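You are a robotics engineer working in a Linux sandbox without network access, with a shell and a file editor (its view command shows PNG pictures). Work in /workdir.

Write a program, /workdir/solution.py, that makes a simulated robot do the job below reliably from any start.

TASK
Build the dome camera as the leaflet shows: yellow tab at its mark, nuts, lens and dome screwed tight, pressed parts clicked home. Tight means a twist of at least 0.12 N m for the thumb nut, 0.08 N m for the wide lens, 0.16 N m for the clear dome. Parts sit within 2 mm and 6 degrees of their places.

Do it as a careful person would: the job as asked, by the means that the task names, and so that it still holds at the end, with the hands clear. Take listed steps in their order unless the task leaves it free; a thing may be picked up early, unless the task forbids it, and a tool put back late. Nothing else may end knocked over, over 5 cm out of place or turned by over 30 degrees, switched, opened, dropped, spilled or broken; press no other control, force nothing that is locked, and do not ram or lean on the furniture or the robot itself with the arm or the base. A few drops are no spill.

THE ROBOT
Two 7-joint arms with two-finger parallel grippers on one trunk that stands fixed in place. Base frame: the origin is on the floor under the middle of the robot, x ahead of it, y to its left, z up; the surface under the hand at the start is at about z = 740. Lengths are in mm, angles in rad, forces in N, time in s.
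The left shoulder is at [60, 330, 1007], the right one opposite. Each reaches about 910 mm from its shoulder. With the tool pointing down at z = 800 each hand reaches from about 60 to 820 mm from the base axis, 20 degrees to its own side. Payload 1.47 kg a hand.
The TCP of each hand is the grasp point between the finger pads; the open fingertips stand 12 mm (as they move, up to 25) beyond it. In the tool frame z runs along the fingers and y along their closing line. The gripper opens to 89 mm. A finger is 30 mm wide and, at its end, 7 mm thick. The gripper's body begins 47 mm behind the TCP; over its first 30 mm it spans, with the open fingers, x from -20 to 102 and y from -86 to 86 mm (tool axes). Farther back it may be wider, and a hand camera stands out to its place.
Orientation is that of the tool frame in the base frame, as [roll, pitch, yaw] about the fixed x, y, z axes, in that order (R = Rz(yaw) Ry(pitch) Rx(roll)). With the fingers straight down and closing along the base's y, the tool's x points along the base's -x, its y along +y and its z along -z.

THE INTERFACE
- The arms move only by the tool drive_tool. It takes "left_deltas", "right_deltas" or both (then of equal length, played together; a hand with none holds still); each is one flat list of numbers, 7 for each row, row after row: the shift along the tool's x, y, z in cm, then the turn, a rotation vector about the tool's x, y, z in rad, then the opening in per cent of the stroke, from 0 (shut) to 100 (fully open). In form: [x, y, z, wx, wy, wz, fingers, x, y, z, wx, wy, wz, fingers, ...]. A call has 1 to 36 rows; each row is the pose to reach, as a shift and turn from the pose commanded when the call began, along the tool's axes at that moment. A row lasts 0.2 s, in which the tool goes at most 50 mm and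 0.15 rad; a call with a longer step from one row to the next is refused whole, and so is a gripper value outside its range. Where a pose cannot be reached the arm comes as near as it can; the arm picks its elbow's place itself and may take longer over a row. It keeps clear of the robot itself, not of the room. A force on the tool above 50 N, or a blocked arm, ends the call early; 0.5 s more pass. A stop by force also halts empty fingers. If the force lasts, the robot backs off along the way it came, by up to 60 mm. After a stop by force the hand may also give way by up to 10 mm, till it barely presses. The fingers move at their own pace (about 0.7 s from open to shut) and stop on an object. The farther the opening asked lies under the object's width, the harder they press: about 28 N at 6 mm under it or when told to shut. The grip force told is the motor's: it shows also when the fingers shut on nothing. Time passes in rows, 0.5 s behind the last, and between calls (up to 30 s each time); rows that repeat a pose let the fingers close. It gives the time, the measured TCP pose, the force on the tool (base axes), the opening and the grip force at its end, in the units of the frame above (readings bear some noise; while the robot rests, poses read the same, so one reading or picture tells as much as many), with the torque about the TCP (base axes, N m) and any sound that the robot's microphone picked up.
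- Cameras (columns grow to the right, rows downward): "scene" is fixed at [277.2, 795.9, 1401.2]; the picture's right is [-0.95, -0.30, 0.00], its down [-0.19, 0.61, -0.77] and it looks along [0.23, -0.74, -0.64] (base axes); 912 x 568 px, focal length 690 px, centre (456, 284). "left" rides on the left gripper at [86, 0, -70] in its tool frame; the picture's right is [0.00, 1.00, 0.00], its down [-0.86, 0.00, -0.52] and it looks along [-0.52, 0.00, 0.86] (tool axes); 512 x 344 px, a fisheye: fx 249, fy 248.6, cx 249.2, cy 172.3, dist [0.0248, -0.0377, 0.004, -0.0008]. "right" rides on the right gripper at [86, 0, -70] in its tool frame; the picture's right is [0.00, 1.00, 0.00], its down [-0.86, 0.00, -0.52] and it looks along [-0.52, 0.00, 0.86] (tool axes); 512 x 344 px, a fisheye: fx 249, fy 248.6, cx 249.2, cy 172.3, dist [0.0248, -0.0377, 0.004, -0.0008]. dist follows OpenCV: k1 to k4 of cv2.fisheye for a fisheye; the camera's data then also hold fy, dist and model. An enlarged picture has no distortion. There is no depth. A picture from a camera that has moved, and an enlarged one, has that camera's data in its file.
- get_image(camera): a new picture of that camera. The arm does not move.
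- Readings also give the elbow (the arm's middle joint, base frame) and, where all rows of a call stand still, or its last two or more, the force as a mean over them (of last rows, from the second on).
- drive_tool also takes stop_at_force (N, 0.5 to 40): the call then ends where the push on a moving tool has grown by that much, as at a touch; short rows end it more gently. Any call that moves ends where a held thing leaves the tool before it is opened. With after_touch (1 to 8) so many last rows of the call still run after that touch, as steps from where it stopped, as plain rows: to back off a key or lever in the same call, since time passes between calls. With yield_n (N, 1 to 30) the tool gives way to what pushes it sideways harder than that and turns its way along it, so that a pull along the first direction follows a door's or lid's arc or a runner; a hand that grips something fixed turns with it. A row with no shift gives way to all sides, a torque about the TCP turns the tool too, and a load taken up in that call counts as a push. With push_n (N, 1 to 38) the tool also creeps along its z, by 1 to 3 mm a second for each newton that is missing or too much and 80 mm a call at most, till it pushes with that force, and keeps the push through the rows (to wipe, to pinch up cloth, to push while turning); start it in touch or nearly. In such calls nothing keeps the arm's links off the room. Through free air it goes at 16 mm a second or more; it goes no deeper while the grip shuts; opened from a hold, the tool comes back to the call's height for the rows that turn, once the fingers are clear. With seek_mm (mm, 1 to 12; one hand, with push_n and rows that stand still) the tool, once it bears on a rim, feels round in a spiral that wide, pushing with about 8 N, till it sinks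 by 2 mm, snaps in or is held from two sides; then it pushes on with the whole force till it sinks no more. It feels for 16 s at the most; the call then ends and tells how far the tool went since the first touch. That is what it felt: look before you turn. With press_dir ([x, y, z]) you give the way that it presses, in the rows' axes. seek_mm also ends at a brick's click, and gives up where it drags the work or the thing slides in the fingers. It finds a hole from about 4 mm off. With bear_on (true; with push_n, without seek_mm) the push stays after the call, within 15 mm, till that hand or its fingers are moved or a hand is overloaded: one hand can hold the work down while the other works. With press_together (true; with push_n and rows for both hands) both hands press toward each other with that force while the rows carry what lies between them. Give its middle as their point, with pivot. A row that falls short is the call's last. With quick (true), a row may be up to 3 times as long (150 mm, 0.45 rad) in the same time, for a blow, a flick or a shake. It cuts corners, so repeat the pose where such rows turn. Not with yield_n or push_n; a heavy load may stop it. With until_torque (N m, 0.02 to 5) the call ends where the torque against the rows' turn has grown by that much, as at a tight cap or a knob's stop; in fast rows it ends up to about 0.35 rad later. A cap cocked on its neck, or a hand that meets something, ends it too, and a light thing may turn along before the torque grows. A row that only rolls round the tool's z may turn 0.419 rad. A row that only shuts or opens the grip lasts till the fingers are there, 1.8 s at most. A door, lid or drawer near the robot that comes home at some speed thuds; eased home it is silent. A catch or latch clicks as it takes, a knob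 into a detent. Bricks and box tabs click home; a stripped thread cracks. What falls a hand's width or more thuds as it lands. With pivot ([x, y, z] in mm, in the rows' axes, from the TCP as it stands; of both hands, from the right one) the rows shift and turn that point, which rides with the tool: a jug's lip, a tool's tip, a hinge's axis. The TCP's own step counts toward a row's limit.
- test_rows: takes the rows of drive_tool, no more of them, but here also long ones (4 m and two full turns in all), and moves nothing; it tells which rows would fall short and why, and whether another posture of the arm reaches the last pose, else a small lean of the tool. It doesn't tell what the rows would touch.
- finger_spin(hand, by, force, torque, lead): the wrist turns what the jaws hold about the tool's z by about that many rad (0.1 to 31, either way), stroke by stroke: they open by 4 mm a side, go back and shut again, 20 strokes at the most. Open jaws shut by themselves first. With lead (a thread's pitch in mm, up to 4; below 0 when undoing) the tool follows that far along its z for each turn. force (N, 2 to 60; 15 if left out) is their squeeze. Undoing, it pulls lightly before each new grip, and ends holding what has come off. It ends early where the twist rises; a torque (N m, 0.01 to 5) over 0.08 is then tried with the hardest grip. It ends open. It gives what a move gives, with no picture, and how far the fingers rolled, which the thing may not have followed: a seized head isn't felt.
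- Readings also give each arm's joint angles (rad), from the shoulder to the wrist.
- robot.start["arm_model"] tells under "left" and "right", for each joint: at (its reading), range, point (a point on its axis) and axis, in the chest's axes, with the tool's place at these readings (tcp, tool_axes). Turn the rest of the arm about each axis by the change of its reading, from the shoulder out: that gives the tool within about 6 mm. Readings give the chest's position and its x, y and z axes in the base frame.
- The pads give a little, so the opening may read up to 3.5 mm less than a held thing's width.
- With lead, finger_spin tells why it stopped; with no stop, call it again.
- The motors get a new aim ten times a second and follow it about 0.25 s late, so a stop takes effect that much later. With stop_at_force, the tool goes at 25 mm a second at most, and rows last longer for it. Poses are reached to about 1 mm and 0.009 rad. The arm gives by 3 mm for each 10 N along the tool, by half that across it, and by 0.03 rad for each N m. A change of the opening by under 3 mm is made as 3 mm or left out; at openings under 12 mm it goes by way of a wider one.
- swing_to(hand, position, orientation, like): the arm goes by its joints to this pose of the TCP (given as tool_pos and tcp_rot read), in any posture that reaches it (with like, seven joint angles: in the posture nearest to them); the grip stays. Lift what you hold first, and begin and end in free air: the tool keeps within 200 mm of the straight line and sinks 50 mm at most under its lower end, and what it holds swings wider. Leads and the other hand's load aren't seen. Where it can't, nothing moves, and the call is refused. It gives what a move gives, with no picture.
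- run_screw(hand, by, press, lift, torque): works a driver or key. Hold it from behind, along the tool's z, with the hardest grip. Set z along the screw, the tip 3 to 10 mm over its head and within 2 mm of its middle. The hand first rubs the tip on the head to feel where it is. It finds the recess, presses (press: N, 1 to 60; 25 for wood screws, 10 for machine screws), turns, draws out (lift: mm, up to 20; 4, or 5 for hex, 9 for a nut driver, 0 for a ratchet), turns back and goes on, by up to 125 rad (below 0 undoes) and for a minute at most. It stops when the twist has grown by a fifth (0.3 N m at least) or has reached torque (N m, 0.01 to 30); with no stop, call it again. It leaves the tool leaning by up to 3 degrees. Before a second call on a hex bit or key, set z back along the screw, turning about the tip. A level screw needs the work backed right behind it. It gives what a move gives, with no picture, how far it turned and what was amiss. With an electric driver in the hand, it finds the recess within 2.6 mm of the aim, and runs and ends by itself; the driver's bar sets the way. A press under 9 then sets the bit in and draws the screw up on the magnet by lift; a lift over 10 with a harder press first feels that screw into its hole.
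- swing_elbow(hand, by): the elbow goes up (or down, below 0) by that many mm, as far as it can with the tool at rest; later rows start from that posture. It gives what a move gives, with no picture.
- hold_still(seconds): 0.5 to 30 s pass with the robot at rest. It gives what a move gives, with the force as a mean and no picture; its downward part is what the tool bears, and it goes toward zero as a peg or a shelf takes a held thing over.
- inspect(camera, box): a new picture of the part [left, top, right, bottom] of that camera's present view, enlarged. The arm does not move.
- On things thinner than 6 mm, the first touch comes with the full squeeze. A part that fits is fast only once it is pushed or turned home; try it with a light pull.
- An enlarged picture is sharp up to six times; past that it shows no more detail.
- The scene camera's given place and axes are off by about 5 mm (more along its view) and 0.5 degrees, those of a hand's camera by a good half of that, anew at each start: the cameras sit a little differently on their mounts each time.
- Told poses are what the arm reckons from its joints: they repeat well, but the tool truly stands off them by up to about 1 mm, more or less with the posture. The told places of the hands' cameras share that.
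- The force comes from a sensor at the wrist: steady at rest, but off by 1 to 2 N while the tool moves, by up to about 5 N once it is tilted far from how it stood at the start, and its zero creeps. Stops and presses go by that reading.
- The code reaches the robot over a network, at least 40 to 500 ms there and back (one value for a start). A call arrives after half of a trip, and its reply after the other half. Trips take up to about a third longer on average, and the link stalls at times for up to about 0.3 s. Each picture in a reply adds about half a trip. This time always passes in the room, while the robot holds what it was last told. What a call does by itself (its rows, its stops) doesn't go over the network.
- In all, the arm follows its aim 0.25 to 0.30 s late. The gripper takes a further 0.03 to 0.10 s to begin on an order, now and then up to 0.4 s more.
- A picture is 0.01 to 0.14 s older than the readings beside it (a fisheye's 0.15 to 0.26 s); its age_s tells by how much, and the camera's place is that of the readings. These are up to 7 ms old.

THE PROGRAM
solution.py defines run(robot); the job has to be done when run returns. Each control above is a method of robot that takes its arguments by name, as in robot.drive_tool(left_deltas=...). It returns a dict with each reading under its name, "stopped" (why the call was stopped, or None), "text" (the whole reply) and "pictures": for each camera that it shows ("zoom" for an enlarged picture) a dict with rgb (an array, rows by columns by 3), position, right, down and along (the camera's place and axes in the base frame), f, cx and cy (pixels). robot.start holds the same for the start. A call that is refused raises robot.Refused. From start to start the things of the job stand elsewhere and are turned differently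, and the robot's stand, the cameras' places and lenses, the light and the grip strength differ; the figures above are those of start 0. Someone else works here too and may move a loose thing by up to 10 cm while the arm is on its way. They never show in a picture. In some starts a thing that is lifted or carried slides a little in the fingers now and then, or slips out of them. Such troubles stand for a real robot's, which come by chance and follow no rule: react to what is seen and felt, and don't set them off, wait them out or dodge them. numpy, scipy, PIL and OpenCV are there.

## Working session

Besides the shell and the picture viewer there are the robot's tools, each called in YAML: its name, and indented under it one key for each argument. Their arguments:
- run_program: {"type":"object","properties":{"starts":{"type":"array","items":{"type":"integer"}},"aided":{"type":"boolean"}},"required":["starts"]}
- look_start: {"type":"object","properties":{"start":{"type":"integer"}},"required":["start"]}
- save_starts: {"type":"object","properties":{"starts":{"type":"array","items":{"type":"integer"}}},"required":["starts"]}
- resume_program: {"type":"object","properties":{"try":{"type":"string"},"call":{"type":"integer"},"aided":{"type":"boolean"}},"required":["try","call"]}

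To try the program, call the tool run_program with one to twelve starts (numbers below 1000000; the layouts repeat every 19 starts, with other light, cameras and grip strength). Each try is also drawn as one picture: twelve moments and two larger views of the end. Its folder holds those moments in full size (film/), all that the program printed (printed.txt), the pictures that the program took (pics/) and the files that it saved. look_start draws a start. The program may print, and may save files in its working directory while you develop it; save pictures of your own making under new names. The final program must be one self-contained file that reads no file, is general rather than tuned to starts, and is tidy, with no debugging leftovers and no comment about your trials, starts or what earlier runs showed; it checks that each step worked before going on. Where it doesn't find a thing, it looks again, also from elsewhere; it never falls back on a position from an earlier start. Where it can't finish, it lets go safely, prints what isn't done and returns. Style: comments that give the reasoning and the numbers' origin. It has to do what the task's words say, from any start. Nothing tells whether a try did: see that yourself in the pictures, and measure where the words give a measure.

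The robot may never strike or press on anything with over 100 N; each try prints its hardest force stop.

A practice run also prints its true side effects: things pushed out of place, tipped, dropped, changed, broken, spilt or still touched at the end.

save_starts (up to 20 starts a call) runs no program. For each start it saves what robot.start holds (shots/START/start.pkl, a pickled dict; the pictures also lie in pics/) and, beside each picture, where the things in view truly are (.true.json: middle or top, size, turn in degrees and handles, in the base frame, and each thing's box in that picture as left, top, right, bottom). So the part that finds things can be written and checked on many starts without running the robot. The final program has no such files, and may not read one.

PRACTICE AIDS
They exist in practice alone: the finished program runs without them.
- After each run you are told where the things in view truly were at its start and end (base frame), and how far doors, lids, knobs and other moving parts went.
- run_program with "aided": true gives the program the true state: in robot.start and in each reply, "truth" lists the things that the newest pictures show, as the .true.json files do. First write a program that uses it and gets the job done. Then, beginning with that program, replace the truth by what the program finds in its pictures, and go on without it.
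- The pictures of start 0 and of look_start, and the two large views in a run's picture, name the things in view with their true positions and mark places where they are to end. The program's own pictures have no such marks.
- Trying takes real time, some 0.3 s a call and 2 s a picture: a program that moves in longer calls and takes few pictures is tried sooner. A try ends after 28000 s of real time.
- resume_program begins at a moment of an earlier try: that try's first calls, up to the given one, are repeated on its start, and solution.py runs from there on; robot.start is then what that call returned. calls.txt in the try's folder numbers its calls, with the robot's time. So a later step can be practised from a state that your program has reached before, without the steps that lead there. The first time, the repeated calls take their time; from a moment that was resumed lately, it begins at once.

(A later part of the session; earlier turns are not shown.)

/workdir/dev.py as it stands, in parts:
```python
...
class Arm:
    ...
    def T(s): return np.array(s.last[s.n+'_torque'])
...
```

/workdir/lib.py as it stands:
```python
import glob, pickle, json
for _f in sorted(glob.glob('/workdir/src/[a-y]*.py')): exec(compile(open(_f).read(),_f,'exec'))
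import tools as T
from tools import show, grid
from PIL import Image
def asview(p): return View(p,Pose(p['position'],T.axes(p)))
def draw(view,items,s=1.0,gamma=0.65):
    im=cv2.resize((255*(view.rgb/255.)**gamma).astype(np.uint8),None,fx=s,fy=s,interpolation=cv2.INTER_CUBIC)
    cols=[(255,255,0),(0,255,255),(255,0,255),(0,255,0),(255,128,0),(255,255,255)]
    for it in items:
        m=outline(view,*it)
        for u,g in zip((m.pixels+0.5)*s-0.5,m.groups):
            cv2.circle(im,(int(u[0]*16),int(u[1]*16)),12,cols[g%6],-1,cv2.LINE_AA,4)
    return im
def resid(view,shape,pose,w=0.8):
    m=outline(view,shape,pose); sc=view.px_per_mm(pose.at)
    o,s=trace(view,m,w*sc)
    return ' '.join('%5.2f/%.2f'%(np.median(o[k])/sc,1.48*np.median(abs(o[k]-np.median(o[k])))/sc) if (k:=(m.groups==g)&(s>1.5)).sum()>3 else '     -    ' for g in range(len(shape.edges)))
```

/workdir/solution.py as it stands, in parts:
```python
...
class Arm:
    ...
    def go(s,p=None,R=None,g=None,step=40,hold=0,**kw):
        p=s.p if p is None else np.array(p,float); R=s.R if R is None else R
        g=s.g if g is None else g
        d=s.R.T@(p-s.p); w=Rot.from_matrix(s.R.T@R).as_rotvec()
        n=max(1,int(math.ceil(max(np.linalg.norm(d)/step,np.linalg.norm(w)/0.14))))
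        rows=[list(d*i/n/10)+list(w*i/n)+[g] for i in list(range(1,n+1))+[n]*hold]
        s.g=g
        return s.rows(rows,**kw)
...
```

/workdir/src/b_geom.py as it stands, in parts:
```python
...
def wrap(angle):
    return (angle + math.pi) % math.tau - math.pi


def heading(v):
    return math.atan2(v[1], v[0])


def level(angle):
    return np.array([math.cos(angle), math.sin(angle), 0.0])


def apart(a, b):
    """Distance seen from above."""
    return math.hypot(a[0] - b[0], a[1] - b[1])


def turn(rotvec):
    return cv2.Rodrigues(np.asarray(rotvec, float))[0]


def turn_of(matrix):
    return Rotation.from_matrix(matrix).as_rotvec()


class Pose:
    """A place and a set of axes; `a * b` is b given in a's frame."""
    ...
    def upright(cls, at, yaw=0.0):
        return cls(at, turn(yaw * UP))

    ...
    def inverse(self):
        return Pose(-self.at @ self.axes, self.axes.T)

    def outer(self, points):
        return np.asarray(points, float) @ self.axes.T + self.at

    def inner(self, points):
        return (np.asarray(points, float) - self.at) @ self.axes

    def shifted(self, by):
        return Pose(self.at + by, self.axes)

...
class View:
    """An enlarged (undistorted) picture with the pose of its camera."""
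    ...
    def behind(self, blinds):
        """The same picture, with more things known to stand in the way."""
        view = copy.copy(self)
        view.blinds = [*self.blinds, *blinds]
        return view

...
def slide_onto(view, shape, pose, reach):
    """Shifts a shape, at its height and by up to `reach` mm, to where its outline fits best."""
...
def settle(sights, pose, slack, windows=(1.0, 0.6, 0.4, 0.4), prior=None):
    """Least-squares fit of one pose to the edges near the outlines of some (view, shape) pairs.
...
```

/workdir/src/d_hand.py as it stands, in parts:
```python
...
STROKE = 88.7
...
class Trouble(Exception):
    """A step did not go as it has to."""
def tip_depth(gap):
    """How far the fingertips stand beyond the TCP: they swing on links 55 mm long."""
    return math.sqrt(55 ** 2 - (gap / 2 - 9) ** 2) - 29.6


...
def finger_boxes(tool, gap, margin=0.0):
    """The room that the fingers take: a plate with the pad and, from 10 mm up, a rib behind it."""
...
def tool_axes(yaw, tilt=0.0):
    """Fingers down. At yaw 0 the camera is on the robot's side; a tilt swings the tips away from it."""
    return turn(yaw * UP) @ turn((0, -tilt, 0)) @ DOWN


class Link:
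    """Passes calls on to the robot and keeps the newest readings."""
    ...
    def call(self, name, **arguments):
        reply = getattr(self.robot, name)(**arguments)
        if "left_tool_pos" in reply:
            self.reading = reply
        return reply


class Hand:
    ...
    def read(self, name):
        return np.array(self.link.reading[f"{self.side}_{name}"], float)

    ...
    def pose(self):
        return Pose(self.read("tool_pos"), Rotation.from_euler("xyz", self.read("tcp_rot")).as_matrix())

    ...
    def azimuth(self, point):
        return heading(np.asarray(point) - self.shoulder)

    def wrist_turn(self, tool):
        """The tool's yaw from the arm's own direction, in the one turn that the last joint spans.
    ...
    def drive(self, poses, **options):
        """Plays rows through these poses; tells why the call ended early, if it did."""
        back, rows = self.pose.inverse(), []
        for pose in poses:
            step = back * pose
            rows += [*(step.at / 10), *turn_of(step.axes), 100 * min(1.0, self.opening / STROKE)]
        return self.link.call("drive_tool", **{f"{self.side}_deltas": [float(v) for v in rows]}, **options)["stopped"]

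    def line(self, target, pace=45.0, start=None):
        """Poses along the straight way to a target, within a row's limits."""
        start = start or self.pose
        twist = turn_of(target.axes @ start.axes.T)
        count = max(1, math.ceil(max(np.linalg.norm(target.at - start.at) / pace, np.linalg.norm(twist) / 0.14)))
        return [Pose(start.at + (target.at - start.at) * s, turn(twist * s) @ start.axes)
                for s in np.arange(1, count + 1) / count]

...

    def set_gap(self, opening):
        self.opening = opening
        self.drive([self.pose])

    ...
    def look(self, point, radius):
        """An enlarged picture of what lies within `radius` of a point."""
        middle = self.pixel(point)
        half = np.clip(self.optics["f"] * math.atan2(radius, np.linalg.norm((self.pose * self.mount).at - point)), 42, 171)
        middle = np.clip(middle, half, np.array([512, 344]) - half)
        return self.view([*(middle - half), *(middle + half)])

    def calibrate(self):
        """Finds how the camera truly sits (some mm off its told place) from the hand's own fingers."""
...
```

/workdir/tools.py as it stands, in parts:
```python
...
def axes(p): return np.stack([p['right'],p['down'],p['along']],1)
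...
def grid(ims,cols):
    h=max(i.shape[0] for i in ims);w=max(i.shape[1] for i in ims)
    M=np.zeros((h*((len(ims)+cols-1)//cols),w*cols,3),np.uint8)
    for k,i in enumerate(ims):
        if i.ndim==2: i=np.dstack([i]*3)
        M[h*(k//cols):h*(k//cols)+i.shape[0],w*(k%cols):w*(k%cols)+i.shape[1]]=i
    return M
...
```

```bash
cd /workdir && cat > xdev.py <<'EOF'
# ---------------- development only ----------------
import pickle, glob, os, time, sys
np.set_printoptions(precision=2, suppress=True, linewidth=170)
VIEWS=[]
_view0=Hand.view
def _view(self,box):
    v=_view0(self,box)
    VIEWS.append(dict(rgb=v.rgb,f=v.f,c=v.centre,cam=(v.camera.at,v.camera.axes),tool=(v.tool.at,v.tool.axes),gap=self.gap,side=self.side,clock=self.link.reading['clock']))
    v.n=len(VIEWS)-1
    return v
Hand.view=_view
def dump(): pickle.dump(VIEWS,open('views.pkl','wb'))
def show(h,tag=''):
    r=h.link.reading
    extra=[l for l in r['text'].split('\n') if not l.startswith(('left_','right_','chest','clock','left joints','right joints'))]
    p=h.pose
    print(tag,'t',r['clock'],p.at,'yaw %.3f lean %.3f'%(heading(p.axes[:,1])-math.pi/2,p.lean),'F',h.read('ft_force'),'T',h.read('torque'),'gap',h.gap,h.read('gripper_force'),'|',r['stopped'] or '',' '.join(extra))
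def truth(robot,name):
    return [Pose.upright((*t['centre'][:2],t['foot_top_z'][0]),math.radians(t['yaw'])) for t in robot.start['truth'] if t['name']==name]
class S: pass
def _plain(o):
    if isinstance(o,Pose): return ('Pose',o.at,o.axes)
    if isinstance(o,list): return [_plain(x) for x in o]
    if isinstance(o,dict): return {k:_plain(x) for k,x in o.items()}
    return o
def _rich(o):
    if isinstance(o,tuple) and len(o)==3 and isinstance(o[0],str) and o[0]=='Pose': return Pose(o[1],o[2])
    if isinstance(o,list): return [_rich(x) for x in o]
    if isinstance(o,dict): return {k:_rich(x) for k,x in o.items()}
    return o
def ckname(r): return 'ck_%.1f_%.1f_%.1f.pkl'%(r['clock'],r['left_tool_pos'][0],r['right_tool_pos'][0])
def checkpoint(s,tag):
    r=s.link.call('hold_still',seconds=0.5)
    d=dict(hands=[{k:_plain(v) for k,v in h.__dict__.items() if k!='link'} for h in (s.L,s.R)],state=_plain({k:v for k,v in s.__dict__.items() if k not in('L','R','link')}))
    pickle.dump(d,open(ckname(r),'wb')); print('CK',tag,'clock',r['clock'])
def begin(robot):
    s=S(); s.link=Link(robot)
    if robot.start['clock']==0:
        s.L,s.R=Hand(s.link,'left'),Hand(s.link,'right'); return s
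    f=sorted(glob.glob('/workdir/runs/*/'+ckname(robot.start)))
    if not f:
        f=[x for x in sorted(glob.glob('/workdir/runs/*/ck_*_%.1f_%.1f.pkl'%(robot.start['left_tool_pos'][0],robot.start['right_tool_pos'][0])))]
        print('ck by position',f[-1:],robot.start['clock'])
    d=pickle.load(open(f[-1],'rb'))
    hs=[]
    for hd in d['hands']:
        h=Hand.__new__(Hand); h.__dict__.update(_rich(hd)); h.link=s.link; hs.append(h)
    s.L,s.R=hs; s.__dict__.update(_rich(d['state'])); return s
def run(robot):
    t=time.time()
    try: main(robot,begin(robot))
    finally: dump(); print('real %.0f'%(time.time()-t))
EOF
cat > mk.sh <<'EOF'
#!/bin/sh
cd /workdir
cat src/[a-y]*.py "$@" > /workdir/solution.py
python3 -m py_compile solution.py
EOF
cat >> lib.py <<'EOF'
def loadviews(run):
    out=[]
    for d in pickle.load(open(glob.glob('/workdir/runs/%s*/views.pkl'%run)[0],'rb')):
        tool=Pose(*d['tool'])
        v=View(dict(rgb=d['rgb'],f=d['f'],cx=d['c'][0],cy=d['c'][1]),Pose(*d['cam']),finger_boxes(tool,d['gap'],1.0)); v.tool=tool; v.gap=d['gap']; v.clock=d['clock']; out.append(v)
    return out
def aspic(v):
    A=v.camera.axes; return dict(rgb=v.rgb,f=v.f,cx=v.centre[0],cy=v.centre[1],position=v.camera.at,right=A[:,0],down=A[:,1],along=A[:,2])
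np.set_printoptions(precision=2, suppress=True, linewidth=170)
EOF
cat > sv.py <<'EOF'
import sys
from lib import *
V=loadviews(sys.argv[1]); cols=int(sys.argv[2]); size=int(sys.argv[3])
ids=[int(a) for a in sys.argv[4:]] or range(len(V))
ims=[]
for i in ids:
    im=cv2.resize((255*(V[i].rgb/255.)**0.7).astype(np.uint8),(size,size),interpolation=cv2.INTER_AREA)
    cv2.putText(im,str(i%len(V)),(4,16),0,0.55,(255,255,0),2); ims.append(im)
show(grid(ims,cols))
EOF
cat > e2.py <<'EOF'
def at(p,z,yaw,tilt=0): return Pose((p[0],p[1],z),tool_axes(yaw,tilt))
def find(h,shape,guess,radius,reach=6,yawslack=1e-4,zs=0.7,mid=5):
    v=h.look(guess.at+mid*UP,radius)
    p=slide_onto(v,shape,guess,reach)
    f=settle([(v,shape)],p,(5,5,zs,1e-3,1e-3,yawslack))
    print(' view',v.n,f.pose.at,'yaw %.2f'%math.degrees(f.pose.yaw),'sup %.2f'%f.support,f.count)
    return f.pose
def main(robot,s):
    L,R=s.L,s.R
    s.T={n:truth(robot,n) for n in {t['name'] for t in robot.start['truth']}}
    R.go(at((450,-380),950,-0.3)); L.go(at((450,80),880,0))
    for h in (L,R): print(h.calibrate(),h.mount.at)
    checkpoint(s,'calibrated')
    # settling behaviour
    tgt=at((440,120),800,0)
    L.go(tgt); print('err',L.pose.at-tgt.at,turn_of(L.pose.axes@tgt.axes.T)*1000)
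    for i in range(3):
        s.link.call('hold_still',seconds=0.5); print('hold',L.pose.at-tgt.at,turn_of(L.pose.axes@tgt.axes.T)*1000)
    for d in [(0.5,0,0),(0.5,0,0),(0.5,0,0),(-0.5,0,0),(-0.5,0,0),(-0.5,0,0),(0,.5,0),(0,.5,0),(0,-.5,0),(0,-.5,0),(2,0,0),(-2,0,0),(0,2,0),(0,-2,0),(0,0,-10),(0,0,10),(0,0,-10),(0.3,0,0),(-0.3,0,0)]:
        p=L.pose; L.go(p.shifted(d)); print(d,L.pose.at-p.at,turn_of(L.pose.axes@p.axes.T)*1000)
    L.set_gap(20)
    L.go(at((440,120),770,0)); show(L)
    L.go(at((440,120),760,0),pace=0.6,stop_at_force=2); show(L,'touch')
    print('tip z',L.pose.at[2]-tip_depth(L.gap))
    L.go(L.pose.shifted((0,0,-2))); show(L); L.go(L.pose.shifted((0,0,-2))); show(L);L.go(L.pose.shifted((0,0,-2))); show(L)
    L.go(at((440,120),830,0))
    print(robot.test_rows(left_deltas=[-40,0,0,0,0,0,50]))
    print(robot.test_rows(left_deltas=[-10,0,0,0,0,0,50]))
EOF
./mk.sh xdev.py e2.py
```

```text
(no output)
```

run_program:
  starts: [0]
  aided: true

```text
start 0: the program ran to its end; ended at 51 s after 47 calls; force stops 0; side effects: none; picture: runs/008_start0/film.png
truly, at the start (base frame, mm): camera base middle [524.0, 42.0, 752.0], turned 129.0 degrees; spacer sleeve middle [506.0, 176.0, 745.0], turned 43.0 degrees; spacer sleeve middle [659.0, 41.0, 745.0], turned -25.0 degrees; spacer sleeve middle [386.0, 10.0, 745.0], turned 13.0 degrees; round board middle [598.0, 287.0, 763.0], turned -118.0 degrees; drying capsule middle [526.0, 372.0, 755.0], turned -29.0 degrees; light seal middle [414.0, -163.0, 753.0], turned 93.0 degrees; dome liner middle [622.0, -170.0, 760.0], turned 62.0 degrees; thumb nut middle [561.0, 207.0, 754.0], turned -130.0 degrees; thumb nut middle [485.0, 292.0, 754.0], turned -104.0 degrees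; thumb nut middle [512.0, 319.0, 754.0], turned 47.0 degrees; microphone middle [512.0, 436.0, 755.0], turned 136.0 degrees; radio card middle [477.0, 399.0, 751.0], turned 153.0 degrees; night module middle [720.0, 67.0, 750.0], turned -51.0 degrees; infrared ring middle [511.0, -159.0, 755.0], turned 153.0 degrees; wide lens middle [408.0, -251.0, 754.0], turned -1.0 degrees
truly, at the end (base frame, mm): camera base middle [524.0, 42.0, 752.0], turned 129.0 degrees; spacer sleeve middle [506.0, 176.0, 745.0], turned 43.0 degrees; spacer sleeve middle [659.0, 41.0, 745.0], turned -25.0 degrees; spacer sleeve middle [386.0, 10.0, 745.0], turned 13.0 degrees; round board middle [598.0, 287.0, 763.0], turned -118.0 degrees; drying capsule middle [526.0, 372.0, 755.0], turned -29.0 degrees; light seal middle [414.0, -163.0, 753.0], turned 93.0 degrees; dome liner middle [622.0, -170.0, 760.0], turned 62.0 degrees; thumb nut middle [561.0, 207.0, 754.0], turned -130.0 degrees; thumb nut middle [485.0, 292.0, 754.0], turned -104.0 degrees; thumb nut middle [512.0, 319.0, 754.0], turned 47.0 degrees; microphone middle [512.0, 436.0, 755.0], turned 136.0 degrees; radio card middle [477.0, 399.0, 751.0], turned 153.0 degrees; night module middle [720.0, 67.0, 750.0], turned -51.0 degrees; infrared ring middle [511.0, -159.0, 755.0], turned 153.0 degrees; wide lens middle [408.0, -251.0, 754.0], turned -1.0 degrees
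tre': [408.0, -251.0, 754.0], 'size': [30.0, 30.0, 13.0], 'yaw': -1.0, 'tilt': 0, 'foot_top_z': [748.0, 761.0]}], 'pictures': {}}
{'stopped': None, 'text': 'every row is in reach', 'every row is in reach': '', 'truth': [{'name': 'camera base', 'centre': [524.0, 42.0, 752.0], 'size': [112.0, 112.0, 25.0], 'yaw': 129.0, 'tilt': 0, 'foot_top_z': [740.0, 765.0]}, {'name': 'spacer sleeve', 'centre': [506.0, 176.0, 745.0], 'size': [13.0, 13.0, 11.0], 'yaw': 43.0, 'tilt': 0, 'foot_top_z': [740.0, 751.0]}, {'name': 'spacer sleeve', 'centre': [659.0, 41.0, 745.0], 'size': [13.0, 13.0, 11.0], 'yaw': -25.0, 'tilt': 0, 'foot_top_z': [740.0, 751.0]}, {'name': 'spacer sleeve', 'centre': [386.0, 10.0, 745.0], 'size': [13.0, 13.0, 11.0], 'yaw': 13.0, 'tilt': 0, 'foot_top_z': [740.0, 751.0]}, {'name': 'round board', 'centre': [598.0, 287.0, 763.0], 'size': [96.0, 96.0, 30.0], 'yaw': -118.0, 'tilt': 0, 'foot_top_z': [748.0, 778.0]}, {'name': 'drying capsule', 'centre': [526.0, 372.0, 755.0], 'size': [14.0, 14.0, 14.0], 'yaw': -29.0, 'tilt': 0, 'foot_top_z': [748.0, 762.0]}, {'name': 'light seal', 'centre': [414.0, -163.0, 753.0], 'size': [37.0, 37.0, 10.0], 'yaw': 93.0, 'tilt': 0, 'foot_top_z': [748.0, 758.0]}, {'name': 'dome liner', 'centre': [622.0, -170.0, 760.0], 'size': [53.0, 53.0, 24.0], 'yaw': 62.0, 'tilt': 0, 'foot_top_z': [748.0, 772.0]}, {'name': 'thumb nut', 'centre': [561.0, 207.0, 754.0], 'size': [15.0, 15.0, 12.0], 'yaw': -130.0, 'tilt': 0, 'foot_top_z': [748.0, 760.0]}, {'name': 'thumb nut', 'centre': [485.0, 292.0, 754.0], 'size': [15.0, 15.0, 12.0], 'yaw': -104.0, 'tilt': 0, 'foot_top_z': [748.0, 760.0]}, {'name': 'thumb nut', 'centre': [512.0, 319.0, 754.0], 'size': [15.0, 15.0, 12.0], 'yaw': 47.0, 'tilt': 0, 'foot_top_z': [748.0, 760.0]}, {'name': 'microphone', 'centre':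 [512.0, 436.0, 755.0], 'size': [12.0, 12.0, 14.0], 'yaw': 136.0, 'tilt': 0, 'foot_top_z': [748.0, 762.0]}, {'name': 'radio card', 'centre': [477.0, 399.0, 751.0], 'size': [22.0, 7.0, 14.0], 'yaw': 153.0, 'tilt': 90, 'foot_top_z': [748.0, 755.0]}, {'name': 'night module', 'centre': [720.0, 67.0, 750.0], 'size': [25.0, 25.0, 20.0], 'yaw': -51.0, 'tilt': 0, 'foot_top_z': [740.0, 760.0]}, {'name': 'infrared ring', 'centre': [511.0, -159.0, 755.0], 'size': [45.0, 45.0, 15.0], 'yaw': 153.0, 'tilt': 0, 'foot_top_z': [748.0, 763.0]}, {'name': 'wide lens', 'centre': [408.0, -251.0, 754.0], 'size': [30.0, 30.0, 13.0], 'yaw': -1.0, 'tilt': 0, 'foot_top_z': [748.0, 761.0]}], 'pictures': {}}
real 52
```

```bash
cd /workdir && cut -c1-330 runs/008_start0/printed.txt; head -20 runs/008_start0/calls.txt | cut -c1-200
```

```text
0.9811320754716981 [ 83.05   2.47 -68.59]
0.9616438356164384 [ 81.31  -1.96 -64.53]
CK calibrated clock 17.5
err [-0.1  0.4  0.6] [-1.59  0.   -1.59]
hold [-0.1  0.4  0.6] [-1.59 -0.    0.41]
hold [-0.1  0.3  0.6] [-1.59 -0.    0.41]
hold [-0.1  0.3  0.6] [-1.59 -0.    0.41]
(0.5, 0, 0) [0. 0. 0.] [0. 0. 0.]
(0.5, 0, 0) [1.  0.2 0.1] [0. 0. 0.]
(0.5, 0, 0) [0. 0. 0.] [0. 0. 0.]
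(-0.5, 0, 0) [0. 0. 0.] [0. 0. 0.]
(-0.5, 0, 0) [0.  0.1 0. ] [0. 0. 0.]
(-0.5, 0, 0) [-1.3 -0.3 -0.2] [0. 0. 0.]
(0, 0.5, 0) [0.1 0.  0. ] [0. 0. 0.]
(0, 0.5, 0) [-0.2  1.3  0.1] [0. 0. 0.]
(0, -0.5, 0) [ 0.  -0.1  0. ] [0. 0. 0.]
(0, -0.5, 0) [ 0.2 -1.4 -0.1] [0. 0. 0.]
(2, 0, 0) [2.3 0.  0. ] [0. 0. 0.]
(-2, 0, 0) [-2.5  0.2 -0.1] [0. 0. 0.]
(0, 2, 0) [0.6 2.3 0. ] [0. 0. 0.]
(0, -2, 0) [-0.3 -2.5  0.3] [0. 0. 0.]
(0, 0, -10) [  0.2   0.8 -10.3] [0. 0. 0.]
(0, 0, 10) [ 0.2 -0.5 10. ] [7.19 0.   0.19]
(0, 0, -10) [-0.9 -0.3 -9.9] [-0.  2.  0.]
(0.3, 0, 0) [0.2 0.  0.2] [-2. -0.  0.]
(-0.3, 0, 0) [0. 0. 0.] [0. 0. 0.]
 t 43.9 [440.3 120.2 769.4] yaw -0.002 lean 0.004 F [ 0.1 -0.1 -0.1] T [0.01 0.02 0.  ] gap 19.9 0.0 |  
touch t 46.2 [440.5 119.6 766.2] yaw -0.002 lean 0.004 F [ 0.  -0.1  0.3] T [0.02 0.01 0.  ] gap 19.9 0.0 | stopped in row 9 (left hand): the force on the tool changed by as much as was asked; the commanded pose now lies on the row's line, as far along as the tool got stopped in row 9 (left hand): the force on the tool changed b
tip z 740.8082051574966
 t 47.3 [440.5 119.5 766.1] yaw -0.002 lean 0.002 F [-1.9  0.8  5.1] T [0.07 0.04 0.01] gap 19.9 1.1 |  
 t 48.3 [440.6 119.5 766.1] yaw -0.002 lean 0.002 F [-3.9  2.4 10.3] T [ 0.06  0.09 -0.01] gap 19.9 0.5 |  
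 t 49.3 [440.6 119.3 766.1] yaw -0.002 lean 0.002 F [-6.2  3.3 15.3] T [0.14 0.08 0.  ] gap 20.3 2.0 |  
{'stopped': None, 'text': 'left hand would fall short: row 1 (row 1: the arm is stretched; short by 89.0 mm and 0.0 rad; no clear posture reaches the last pose from here)', 'left hand would fall short': 'row 1 (row 1: the arm is stretched; short by 89.0 mm and 0.0 rad; no clear posture reaches the last pose from here)', 'truth':
{'stopped': None, 'text': 'every row is in reach', 'every row is in reach': '', 'truth': [{'name': 'camera base', 'centre': [524.0, 42.0, 752.0], 'size': [112.0, 112.0, 25.0], 'yaw': 129.0, 'tilt': 0, 'foot_top_z': [740.0, 765.0]}, {'name': 'spacer sleeve', 'centre': [506.0, 176.0, 745.0], 'size': [13.0, 13.0, 11.0], 'yaw': 43.0
real 52
1 2.3 s drive_tool
2 4.5 s drive_tool
3 6.1 s drive_tool
4 6.2 s inspect
5 8.5 s drive_tool
6 8.5 s inspect
7 10.4 s drive_tool
8 10.5 s inspect
9 12.2 s drive_tool
10 12.3 s inspect
11 14.2 s drive_tool
12 14.2 s inspect
13 16.3 s drive_tool
14 16.4 s inspect
15 17.5 s hold_still
16 18.9 s drive_tool
17 19.9 s hold_still
18 21.0 s hold_still
19 22.1 s hold_still
20 23.1 s drive_tool
```

```bash
cd /workdir && python3 - <<'EOF'
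s=open('e2.py').read()
i=s.index('def main')
open('xexp.py','w').write(s[:i])
EOF
cat > e3.py <<'EOF'
def main(robot,s):
    L,R=s.L,s.R
    rng=np.random.default_rng(0)
    for name,via in [('up5',lambda t:[t.shifted((0,0,5)),t,t]),('up5slow',lambda t:[t.shifted((0,0,z)) for z in (5,4,3,2,1,0,0)]),('diag',lambda t:[t.shifted((2,2,5)),t.shifted((1,1,2.5)),t,t]),('ring',lambda t:[t.shifted((a*math.cos(k*2.1),a*math.sin(k*2.1),a)) for k,a in enumerate((2,1.5,1,.6,.3,0,0))])]:
        E=[]
        L.go(at((440,120),800,0))
        for k in range(6):
            t=at((440+rng.uniform(-1,1),120+rng.uniform(-1,1)),800,0)
            L.drive(via(t)); E.append(np.r_[L.pose.at-t.at,turn_of(L.pose.axes@t.axes.T)*1000])
        print(name); print(np.array(E))
    b=s.T['camera base'][0]
    L.set_gap(30)
    L.go(at(b.at+(-75,0,0),790,0.0)); b=find(L,BASE,b,70,yawslack=0.05)
    for yaw,off in [(0,(0,75,0)),(math.pi,(-75,0,0)),(1.57,(0,75,0))]:
        L.go(L.pose.shifted((0,0,50))); p=L.pose.at
        for a in L.line(Pose(b.at+off+(0,0,90),tool_axes(1.57)))[-1:]: L.go(a)
        L.go(at(b.at+off,830,yaw)); L.go(at(b.at+off,770,yaw))
        L.go(at(b.at+off,760,yaw),pace=0.6,stop_at_force=2); L.go(L.pose.shifted((0,0,-1))); show(L)
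        print('tip z',L.pose.at[2]-tip_depth(L.gap))
        find(L,BASE,b,70,yawslack=0.05,zs=3)
        L.look(L.pose.outer((0,0,25)),30)
    L.go(L.pose.shifted((0,0,50)))
EOF
./mk.sh xdev.py xexp.py e3.py
```

```text
(no output)
```

resume_program:
  try: "008_start0"
  call: 15

```text
start 0: the program crashed; ended at 18 s after 0 calls; force stops 0; side effects: none; picture: runs/009_start0/film.png
truly, at the start (base frame, mm): camera base middle [524.0, 42.0, 752.0], turned 129.0 degrees; spacer sleeve middle [506.0, 176.0, 745.0], turned 43.0 degrees; spacer sleeve middle [659.0, 41.0, 745.0], turned -25.0 degrees; spacer sleeve middle [386.0, 10.0, 745.0], turned 13.0 degrees; round board middle [598.0, 287.0, 763.0], turned -118.0 degrees; drying capsule middle [526.0, 372.0, 755.0], turned -29.0 degrees; light seal middle [414.0, -163.0, 753.0], turned 93.0 degrees; dome liner middle [622.0, -170.0, 760.0], turned 62.0 degrees; thumb nut middle [561.0, 207.0, 754.0], turned -130.0 degrees; thumb nut middle [485.0, 292.0, 754.0], turned -104.0 degrees; thumb nut middle [512.0, 319.0, 754.0], turned 47.0 degrees; microphone middle [512.0, 436.0, 755.0], turned 136.0 degrees; radio card middle [477.0, 399.0, 751.0], turned 153.0 degrees; night module middle [720.0, 67.0, 750.0], turned -51.0 degrees; infrared ring middle [511.0, -159.0, 755.0], turned 153.0 degrees; wide lens middle [408.0, -251.0, 754.0], turned -1.0 degrees
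truly, at the end (base frame, mm): camera base middle [524.0, 42.0, 752.0], turned 129.0 degrees; spacer sleeve middle [506.0, 176.0, 745.0], turned 43.0 degrees; spacer sleeve middle [659.0, 41.0, 745.0], turned -25.0 degrees; spacer sleeve middle [386.0, 10.0, 745.0], turned 13.0 degrees; round board middle [598.0, 287.0, 763.0], turned -118.0 degrees; drying capsule middle [526.0, 372.0, 755.0], turned -29.0 degrees; light seal middle [414.0, -163.0, 753.0], turned 93.0 degrees; dome liner middle [622.0, -170.0, 760.0], turned 62.0 degrees; thumb nut middle [561.0, 207.0, 754.0], turned -130.0 degrees; thumb nut middle [485.0, 292.0, 754.0], turned -104.0 degrees; thumb nut middle [512.0, 319.0, 754.0], turned 47.0 degrees; microphone middle [512.0, 436.0, 755.0], turned 136.0 degrees; radio card middle [477.0, 399.0, 751.0], turned 153.0 degrees; night module middle [720.0, 67.0, 750.0], turned -51.0 degrees; infrared ring middle [511.0, -159.0, 755.0], turned 153.0 degrees; wide lens middle [408.0, -251.0, 754.0], turned -1.0 degrees
ck by position [] 17.5
real 0
Traceback (most recent call last):
  File "solution.py", line 562, in run
    try: main(robot,begin(robot))
                    ~~~~~^^^^^^^
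  File "solution.py", line 555, in begin
    d=pickle.load(open(f[-1],'rb'))
                       ~^^^^
IndexError: list index out of range
```

```bash
cd /workdir && ls -la runs/008_start0 runs/009_start0; cat runs/009_start0/printed.txt | head
```

```text
runs/008_start0:
total 1312
drwxr-xr-x  4 agent agent    4096 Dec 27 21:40 .
drwxr-xr-x 19 agent agent    4096 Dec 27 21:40 ..
-rw-r--r--  1 agent agent     952 Jan  1  1970 calls.txt
-rw-r--r--  1 agent agent    3729 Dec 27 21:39 ck_17.5_449.8_449.3.pkl
drwxr-xr-x  2 agent agent    4096 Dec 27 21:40 film
-rw-r--r--  1 agent agent 1274586 Jan  1  1970 film.png
drwxr-xr-x  2 agent agent    4096 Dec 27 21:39 pics
-rw-r--r--  1 agent agent    6859 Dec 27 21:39 printed.txt
-rw-r--r--  1 agent agent   27032 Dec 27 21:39 solution.py
-rw-r--r--  1 agent agent       5 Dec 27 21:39 views.pkl

runs/009_start0:
total 1108
drwxr-xr-x  3 agent agent    4096 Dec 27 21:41 .
drwxr-xr-x 19 agent agent    4096 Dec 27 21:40 ..
-rw-r--r--  1 agent agent     282 Jan  1  1970 calls.txt
drwxr-xr-x  2 agent agent    4096 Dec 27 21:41 film
-rw-r--r--  1 agent agent 1080815 Jan  1  1970 film.png
-rw-r--r--  1 agent agent     530 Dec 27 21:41 printed.txt
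-rw-r--r--  1 agent agent   27070 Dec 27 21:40 solution.py
-rw-r--r--  1 agent agent       5 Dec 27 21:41 views.pkl
ck by position [] 17.5
real 0
Traceback (most recent call last):
  File "solution.py", line 562, in run
    try: main(robot,begin(robot))
                    ~~~~~^^^^^^^
```

```bash
cd /workdir && python3 - <<'EOF'
s=open('xdev.py').read()
s=s.replace("""pickle.dump(d,open(ckname(r),'wb')); print('CK',tag,'clock',r['clock'])""","""d['clock']=r['clock']; d['pos']=r['left_tool_pos']+r['right_tool_pos']
    pickle.dump(d,open('ck_%s.pkl'%tag,'wb')); print('CK',tag,'clock',r['clock'])""")
a=s.index("    f=sorted(glob"); b=s.index("    hs=[]")
s=s[:a]+"    d=pickle.loads(CK); print('resumed',np.array(d.get('pos',0))-(robot.start['left_tool_pos']+robot.start['right_tool_pos']))\n"+s[b:]
s=s.replace("def ckname(r): return 'ck_%.1f_%.1f_%.1f.pkl'%(r['clock'],r['left_tool_pos'][0],r['right_tool_pos'][0])\n","")
open('xdev.py','w').write(s)
import pickle
d=pickle.load(open('runs/008_start0/ck_17.5_449.8_449.3.pkl','rb')); d['clock']=17.5; pickle.dump(d,open('runs/008_start0/ck_cal.pkl','wb'))
EOF
cat > res.sh <<'EOF'
#!/bin/sh
# res.sh RUN TAG files... : build solution.py with that checkpoint embedded, print the call to resume from
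cd /workdir
python3 - "$1" "$2" <<'PY'
import sys,glob,pickle
run=glob.glob('/workdir/runs/%s*'%sys.argv[1])[0]
b=open(run+'/ck_%s.pkl'%sys.argv[2],'rb').read(); d=pickle.loads(b)
open('/workdir/tmp/ck.py','w').write('CK=%r\n'%b)
print(run.split('/')[-1],[l.strip() for l in open(run+'/calls.txt') if 'hold_still' in l and abs(float(l.split()[1])-d['clock'])<0.25])
PY
shift; shift
./mk.sh tmp/ck.py "$@"
EOF
chmod +x res.sh; ./res.sh 008 cal xdev.py xexp.py e3.py; cat runs/009_start0/calls.txt | tail -3
```

```text
008_start0 ['15 17.5 s hold_still']
13 16.3 s drive_tool
14 16.4 s inspect
15 17.5 s hold_still
```

resume_program:
  try: "008_start0"
  call: 15

```text
start 0: the program ran to its end; ended at 101 s after 56 calls; force stops 0; side effects: none; picture: runs/010_start0/film.png
truly, at the start (base frame, mm): camera base middle [524.0, 42.0, 752.0], turned 129.0 degrees; spacer sleeve middle [506.0, 176.0, 745.0], turned 43.0 degrees; spacer sleeve middle [659.0, 41.0, 745.0], turned -25.0 degrees; spacer sleeve middle [386.0, 10.0, 745.0], turned 13.0 degrees; round board middle [598.0, 287.0, 763.0], turned -118.0 degrees; drying capsule middle [526.0, 372.0, 755.0], turned -29.0 degrees; light seal middle [414.0, -163.0, 753.0], turned 93.0 degrees; dome liner middle [622.0, -170.0, 760.0], turned 62.0 degrees; thumb nut middle [561.0, 207.0, 754.0], turned -130.0 degrees; thumb nut middle [485.0, 292.0, 754.0], turned -104.0 degrees; thumb nut middle [512.0, 319.0, 754.0], turned 47.0 degrees; microphone middle [512.0, 436.0, 755.0], turned 136.0 degrees; radio card middle [477.0, 399.0, 751.0], turned 153.0 degrees; night module middle [720.0, 67.0, 750.0], turned -51.0 degrees; infrared ring middle [511.0, -159.0, 755.0], turned 153.0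 degrees; wide lens middle [408.0, -251.0, 754.0], turned -1.0 degrees
truly, at the end (base frame, mm): camera base middle [525.0, 39.0, 752.0], turned 128.0 degrees; spacer sleeve middle [506.0, 176.0, 745.0], turned 43.0 degrees; spacer sleeve middle [659.0, 41.0, 745.0], turned -25.0 degrees; spacer sleeve middle [386.0, 10.0, 745.0], turned 13.0 degrees; round board middle [598.0, 287.0, 763.0], turned -118.0 degrees; drying capsule middle [526.0, 372.0, 755.0], turned -29.0 degrees; light seal middle [414.0, -163.0, 753.0], turned 93.0 degrees; dome liner middle [622.0, -170.0, 760.0], turned 62.0 degrees; thumb nut middle [561.0, 207.0, 754.0], turned -130.0 degrees; thumb nut middle [485.0, 292.0, 754.0], turned -104.0 degrees; thumb nut middle [512.0, 319.0, 754.0], turned 47.0 degrees; microphone middle [512.0, 436.0, 755.0], turned 136.0 degrees; radio card middle [477.0, 399.0, 751.0], turned 153.0 degrees; night module middle [720.0, 67.0, 750.0], turned -51.0 degrees; infrared ring middle [511.0, -159.0, 755.0], turned 153.0 degrees; wide lens middle [408.0, -251.0, 754.0], turned -1.0 degrees
resumed [-449.7  -80.1 -879.4 -449.4  379.9 -950.2]
up5
[[-0.37 -0.34  0.4   5.59  2.    0.4 ]
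 [-0.28 -0.13 -0.4  -1.59  0.   -0.41]
 [ 0.47 -0.03 -0.2  -1.59  0.   -0.41]
 [-0.11 -0.16  0.4  -1.59  0.   -0.41]
 [ 0.11  0.03 -0.1  -1.59  0.   -0.41]
 [ 0.27 -0.21  0.5   5.59  1.    0.59]]
up5slow
[[ 0.19  0.33 -0.5  -1.59 -0.    0.41]
 [ 0.24 -0.15  0.7   5.59  2.    0.4 ]
 [-0.43  0.32 -0.5  -3.59 -2.    0.59]
 [-0.1  -0.05  0.4  -3.59 -2.    0.59]
 [ 0.34 -0.15  0.    5.59  1.    0.59]
 [-0.14 -0.09  0.   -1.59  0.   -0.59]]
diag
[[-0.33  0.53 -0.5  -1.59  0.   -0.59]
 [-0.29 -0.16  0.    4.59  2.    0.4 ]
 [ 0.93 -0.6   0.5  -1.59 -0.    0.59]
 [-0.88  0.62 -0.1  -1.59 -0.    0.59]
 [ 0.63 -0.04 -0.2  -1.59 -0.    0.59]
 [-0.15 -0.62  0.   10.59 -5.    0.62]]
ring
[[ 1.03  0.12  1.3  -1.6  -5.   -1.6 ]
 [-0.07 -0.62 -0.9   3.6   5.   -1.6 ]
 [-0.04  0.36  0.3  -1.6  -5.   -1.6 ]
 [ 0.01  0.02  0.2  -3.59  3.   -1.59]
 [-0.28 -0.08 -0.9   0.59  0.    3.59]
 [ 0.15 -0.45  0.5   0.59  0.    1.59]]
 view 0 [523.61  40.89 741.36] yaw 129.20 sup 0.73 171
 t 76.0 [523.4 116.1 769.1] yaw 0.004 lean 0.005 F [-0.4  1.2  2.6] T [-0.1   0.06 -0.01] gap 30.0 0.1 |  
tip z 744.0282522686534
 view 1 [524.78  39.38 740.82] yaw 129.93 sup 0.66 402
 t 88.9 [448.1  40.6 765.5] yaw -3.137 lean 0.004 F [-0.8  1.2  2.6] T [-0.11  0.03 -0.02] gap 30.0 0.0 |  
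tip z 740.4282522686534
 view 3 [524.12  38.68 739.73] yaw 128.23 sup 0.87 293
 t 99.5 [523.9 115.6 765.9] yaw -4.709 lean 0.004 F [-0.6  1.   2.4] T [-0.12 -0.01  0.  ] gap 30.0 0.1 |  
tip z 740.8282522686534
 view 5 [525.08  39.23 740.45] yaw 128.36 sup 0.81 383
real 89
```

```bash
cd /workdir && cat > t8.py <<'EOF'
from lib import *
V=loadviews('010'); ims=[]
for i,at,yaw in [(0,(524,42,740),129),(1,(525,39,740),128),(3,(525,39,740),128),(5,(525,39,740),128)]:
    v=V[i]; p=slide_onto(v,BASE,Pose.upright(at,np.radians(yaw)),6)
    f=settle([(v,BASE)],p,(5,5,3,1e-3,1e-3,0.05)); print(f.pose.at,np.degrees(f.pose.yaw),resid(v,BASE,f.pose))
    ims.append(draw(v,[(BASE,f.pose)],1.4))
show(grid(ims,2))
EOF
python3 t8.py
```

```text
[523.44  40.9  741.48] 129.20062823101142 -0.06/0.14  0.09/0.09 -0.06/0.08 -0.06/0.05  0.08/0.03      -          -     -0.18/0.15      -          -     -0.14/0.05      -    
[524.91  39.   740.27] 127.28517550314882 -0.09/0.12  0.86/0.12  0.10/0.13 -0.10/0.19 -0.07/0.09  0.04/0.14 -0.36/0.20 -0.03/0.87  0.26/0.75  0.28/0.05  0.10/0.14  0.46/0.10
[524.11  38.69 739.7 ] 128.21882961629413  0.16/0.14  0.06/0.06 -0.02/0.03      -      0.18/0.01  0.13/0.04 -0.04/0.35      -     -0.14/0.12 -0.13/0.11      -      0.12/0.15
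[525.1   39.29 740.4 ] 128.23863807238197  0.11/0.08  0.07/0.05 -0.01/0.03  0.03/0.07  0.06/0.02 -0.06/0.08 -0.23/0.15 -0.14/0.18  0.23/0.33  0.26/0.34  0.27/0.06 -0.37/0.49
```

View /workdir/tmp/m.png

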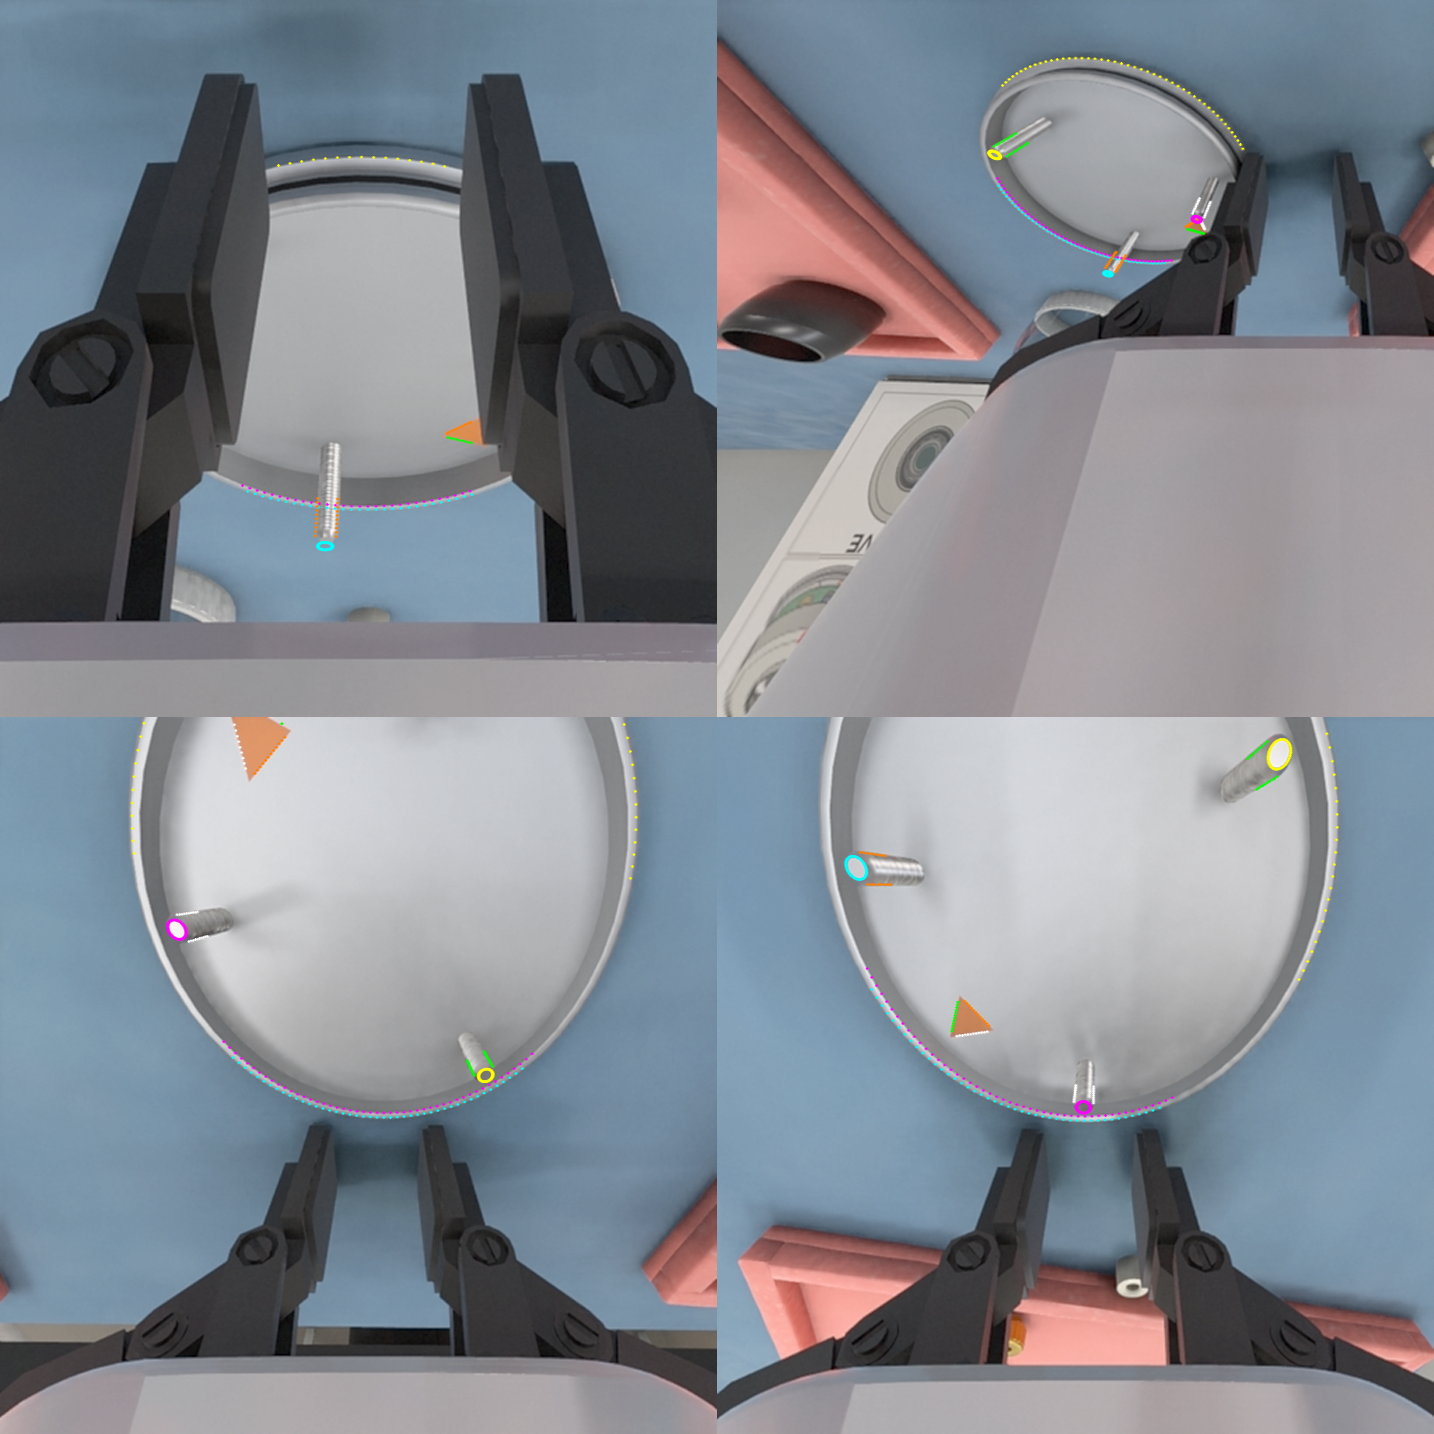

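```bash
cd /workdir && python3 - <<'EOF'
s=open('src/d_hand.py').read()
s=s.replace('''    def set_gap(self, opening):''','''    def travel(self, target, height):
        """Up to a height, across (turning the way that the wrist allows) and down to the target."""
        start = self.pose
        over = [Pose((*p.at[:2], max(height, p.at[2])), p.axes) for p in (start, target)]
        spin = wrap(self.azimuth(target.at) - self.azimuth(start.at))
        spin += self.outward * (self.wrist_turn(target) - self.wrist_turn(start))
        rest = turn_of(start.axes.T @ turn(-spin * UP) @ target.axes)
        count = math.ceil(max(apart(start.at, target.at) / 45, (abs(spin) + np.linalg.norm(rest)) / 0.14, 1))
        across = [Pose(over[0].at + s * (over[1].at - over[0].at), turn(s * spin * UP) @ start.axes @ turn(s * rest))
                  for s in np.arange(1, count + 1) / count]
        poses = [*self.line(over[0], 30), over[0], *across, over[1], *self.line(target, 30, over[1]), target]
        while poses:
            # A row's turn counts from the call's start, so a call stays under half a turn.
            stopped, poses = self.drive(poses[:20]), poses[20:]
            if stopped:
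                raise Trouble(f"the {self.side} hand was stopped on its way: {stopped}")

    def set_gap(self, opening):''')
open('src/d_hand.py','w').write(s)
EOF
cat > xexp.py <<'EOF'
def at(p,z,yaw,tilt=0): return Pose((p[0],p[1],z),tool_axes(yaw,tilt))
def find(h,shape,guess,radius,reach=6,yawslack=1e-4,zs=0.7,mid=5,blinds=()):
    v=h.look(guess.at+mid*UP,radius).behind(blinds)
    p=slide_onto(v,shape,guess,reach)
    f=settle([(v,shape)],p,(5,5,zs,1e-3,1e-3,yawslack))
    print(' view',v.n,f.pose.at,'yaw %.2f'%math.degrees(f.pose.yaw),'sup %.2f'%f.support,f.count)
    return f.pose
def okyaw(h,p,yaw):
    w=h.wrist_turn(at(p,800,yaw)); return 0.1<w<5.5
def near_yaw(h,p,yaw,want=1.2):
    """of yaw and yaw+pi the one nearest to a wrist turn"""
    c=[y for y in (yaw,yaw+math.pi) if okyaw(h,p,y)]
    return min(c,key=lambda y:abs(h.wrist_turn(at(p,800,y))-want))
def exact(h,t,tol=0.35):
    for i in range(3):
        if np.linalg.norm(h.pose.at-t.at)<tol: break
        h.drive([t.shifted((0,0,3)),t,t])
def pick(h,shape,guess,yaw,width,height,tipz,spare=10,squeeze=6,safe=850,yawslack=1e-4,radius=None,zs=0.7):
    h.opening=min(STROKE,width+spare)
    back=-level(yaw)
    h.travel(at(guess.at-back*0,guess.at[2]+height+15+tip_depth(h.opening),yaw),safe)
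    p=find(h,shape,guess,radius or width*0.6+12,mid=height/2,yawslack=yawslack,zs=zs)
    t=at(p.at,p.at[2]+tipz+tip_depth(width),yaw)
    h.go(t.shifted((0,0,6)),pace=15); h.go(t); exact(h,t,0.6)
    h.set_gap(width-squeeze); show(h,'gripped')
    g=h.pose.inverse()*p
    h.go(h.pose.shifted((0,0,25)),pace=10)
    v=h.look((h.pose*g).at+height/2*UP,radius or width*0.6+10)
    q=slide_onto(v,shape,v.tool*g,2)
    f=settle([(v,shape)],q,(1,1,0.4,0.02,0.02,max(yawslack/3,1e-4)),prior=v.tool*g)
    g2=v.tool.inverse()*f.pose
    print(' in hand view',v.n,g.at,g2.at,turn_of(g.axes.T@g2.axes),'sup %.2f'%f.support,f.count)
    return g2
def tool_for(h,g,place,yaw):
    A=tool_axes(yaw); return Pose(place-A@g.at,A)
def lower(h,mm,force=3,pace=1.5,**kw):
    t=h.pose.shifted((0,0,-mm)); return h.drive(h.line(t,max(pace,mm/34)),stop_at_force=force,**kw)
def foot(h,g): return (h.pose*g).at
EOF
cat > e4.py <<'EOF'
def main(robot,s):
    L,R=s.L,s.R
    b=s.T['camera base'][0]
    L.opening=STROKE; L.travel(at(b.at+(30,0,0),830,0.0),860); b=find(L,BASE,b,70,yawslack=0.05)
    for k,sl in enumerate(s.T['spacer sleeve']):
        g=pick(L,SLEEVE,sl,L.azimuth(sl.at)+0.6,13,11,4)
        st=b.outer((*STUDS[k],STUD_TOP))
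        yaw=heading(st-b.at)
        if not okyaw(L,st,yaw): yaw+=math.pi
        L.travel(tool_for(L,g,st+6*UP,yaw),830)
        b=find(L,BASE,b,70,3,yawslack=0.03); st=b.outer((*STUDS[k],STUD_TOP))
        t=tool_for(L,g,st+2*UP,yaw); L.go(t); exact(L,t)
        L.look(st,20); print('off',foot(L,g)-st)
        stop=lower(L,2+22-3.5); show(L,'lowered'); print('foot',b.inner(foot(L,g)))
        L.set_gap(19); L.go(L.pose.shifted((0,0,30)),pace=10)
        L.look(st-10*UP,25)
    s.b=b
    checkpoint(s,'sleeves')
    bd=s.T['round board'][0]
    g=pick(L,BOARD,bd,bd.yaw+(0 if okyaw(L,bd.at,bd.yaw) else math.pi),33,29.6,14,spare=14,yawslack=0.05,radius=65)
    s.g=g
    checkpoint(s,'board_held')
    t=(b*Pose((0,0,STUD_TOP+8)))*g.inverse(); print('wrist',L.wrist_turn(t),t.lean)
    L.travel(t,870)
    v=L.look(b.at+20*UP,70); v=L.look(b.at+20*UP,70)
EOF
./res.sh 008 cal xdev.py xexp.py e4.py
```

```text
008_start0 ['15 17.5 s hold_still']
```

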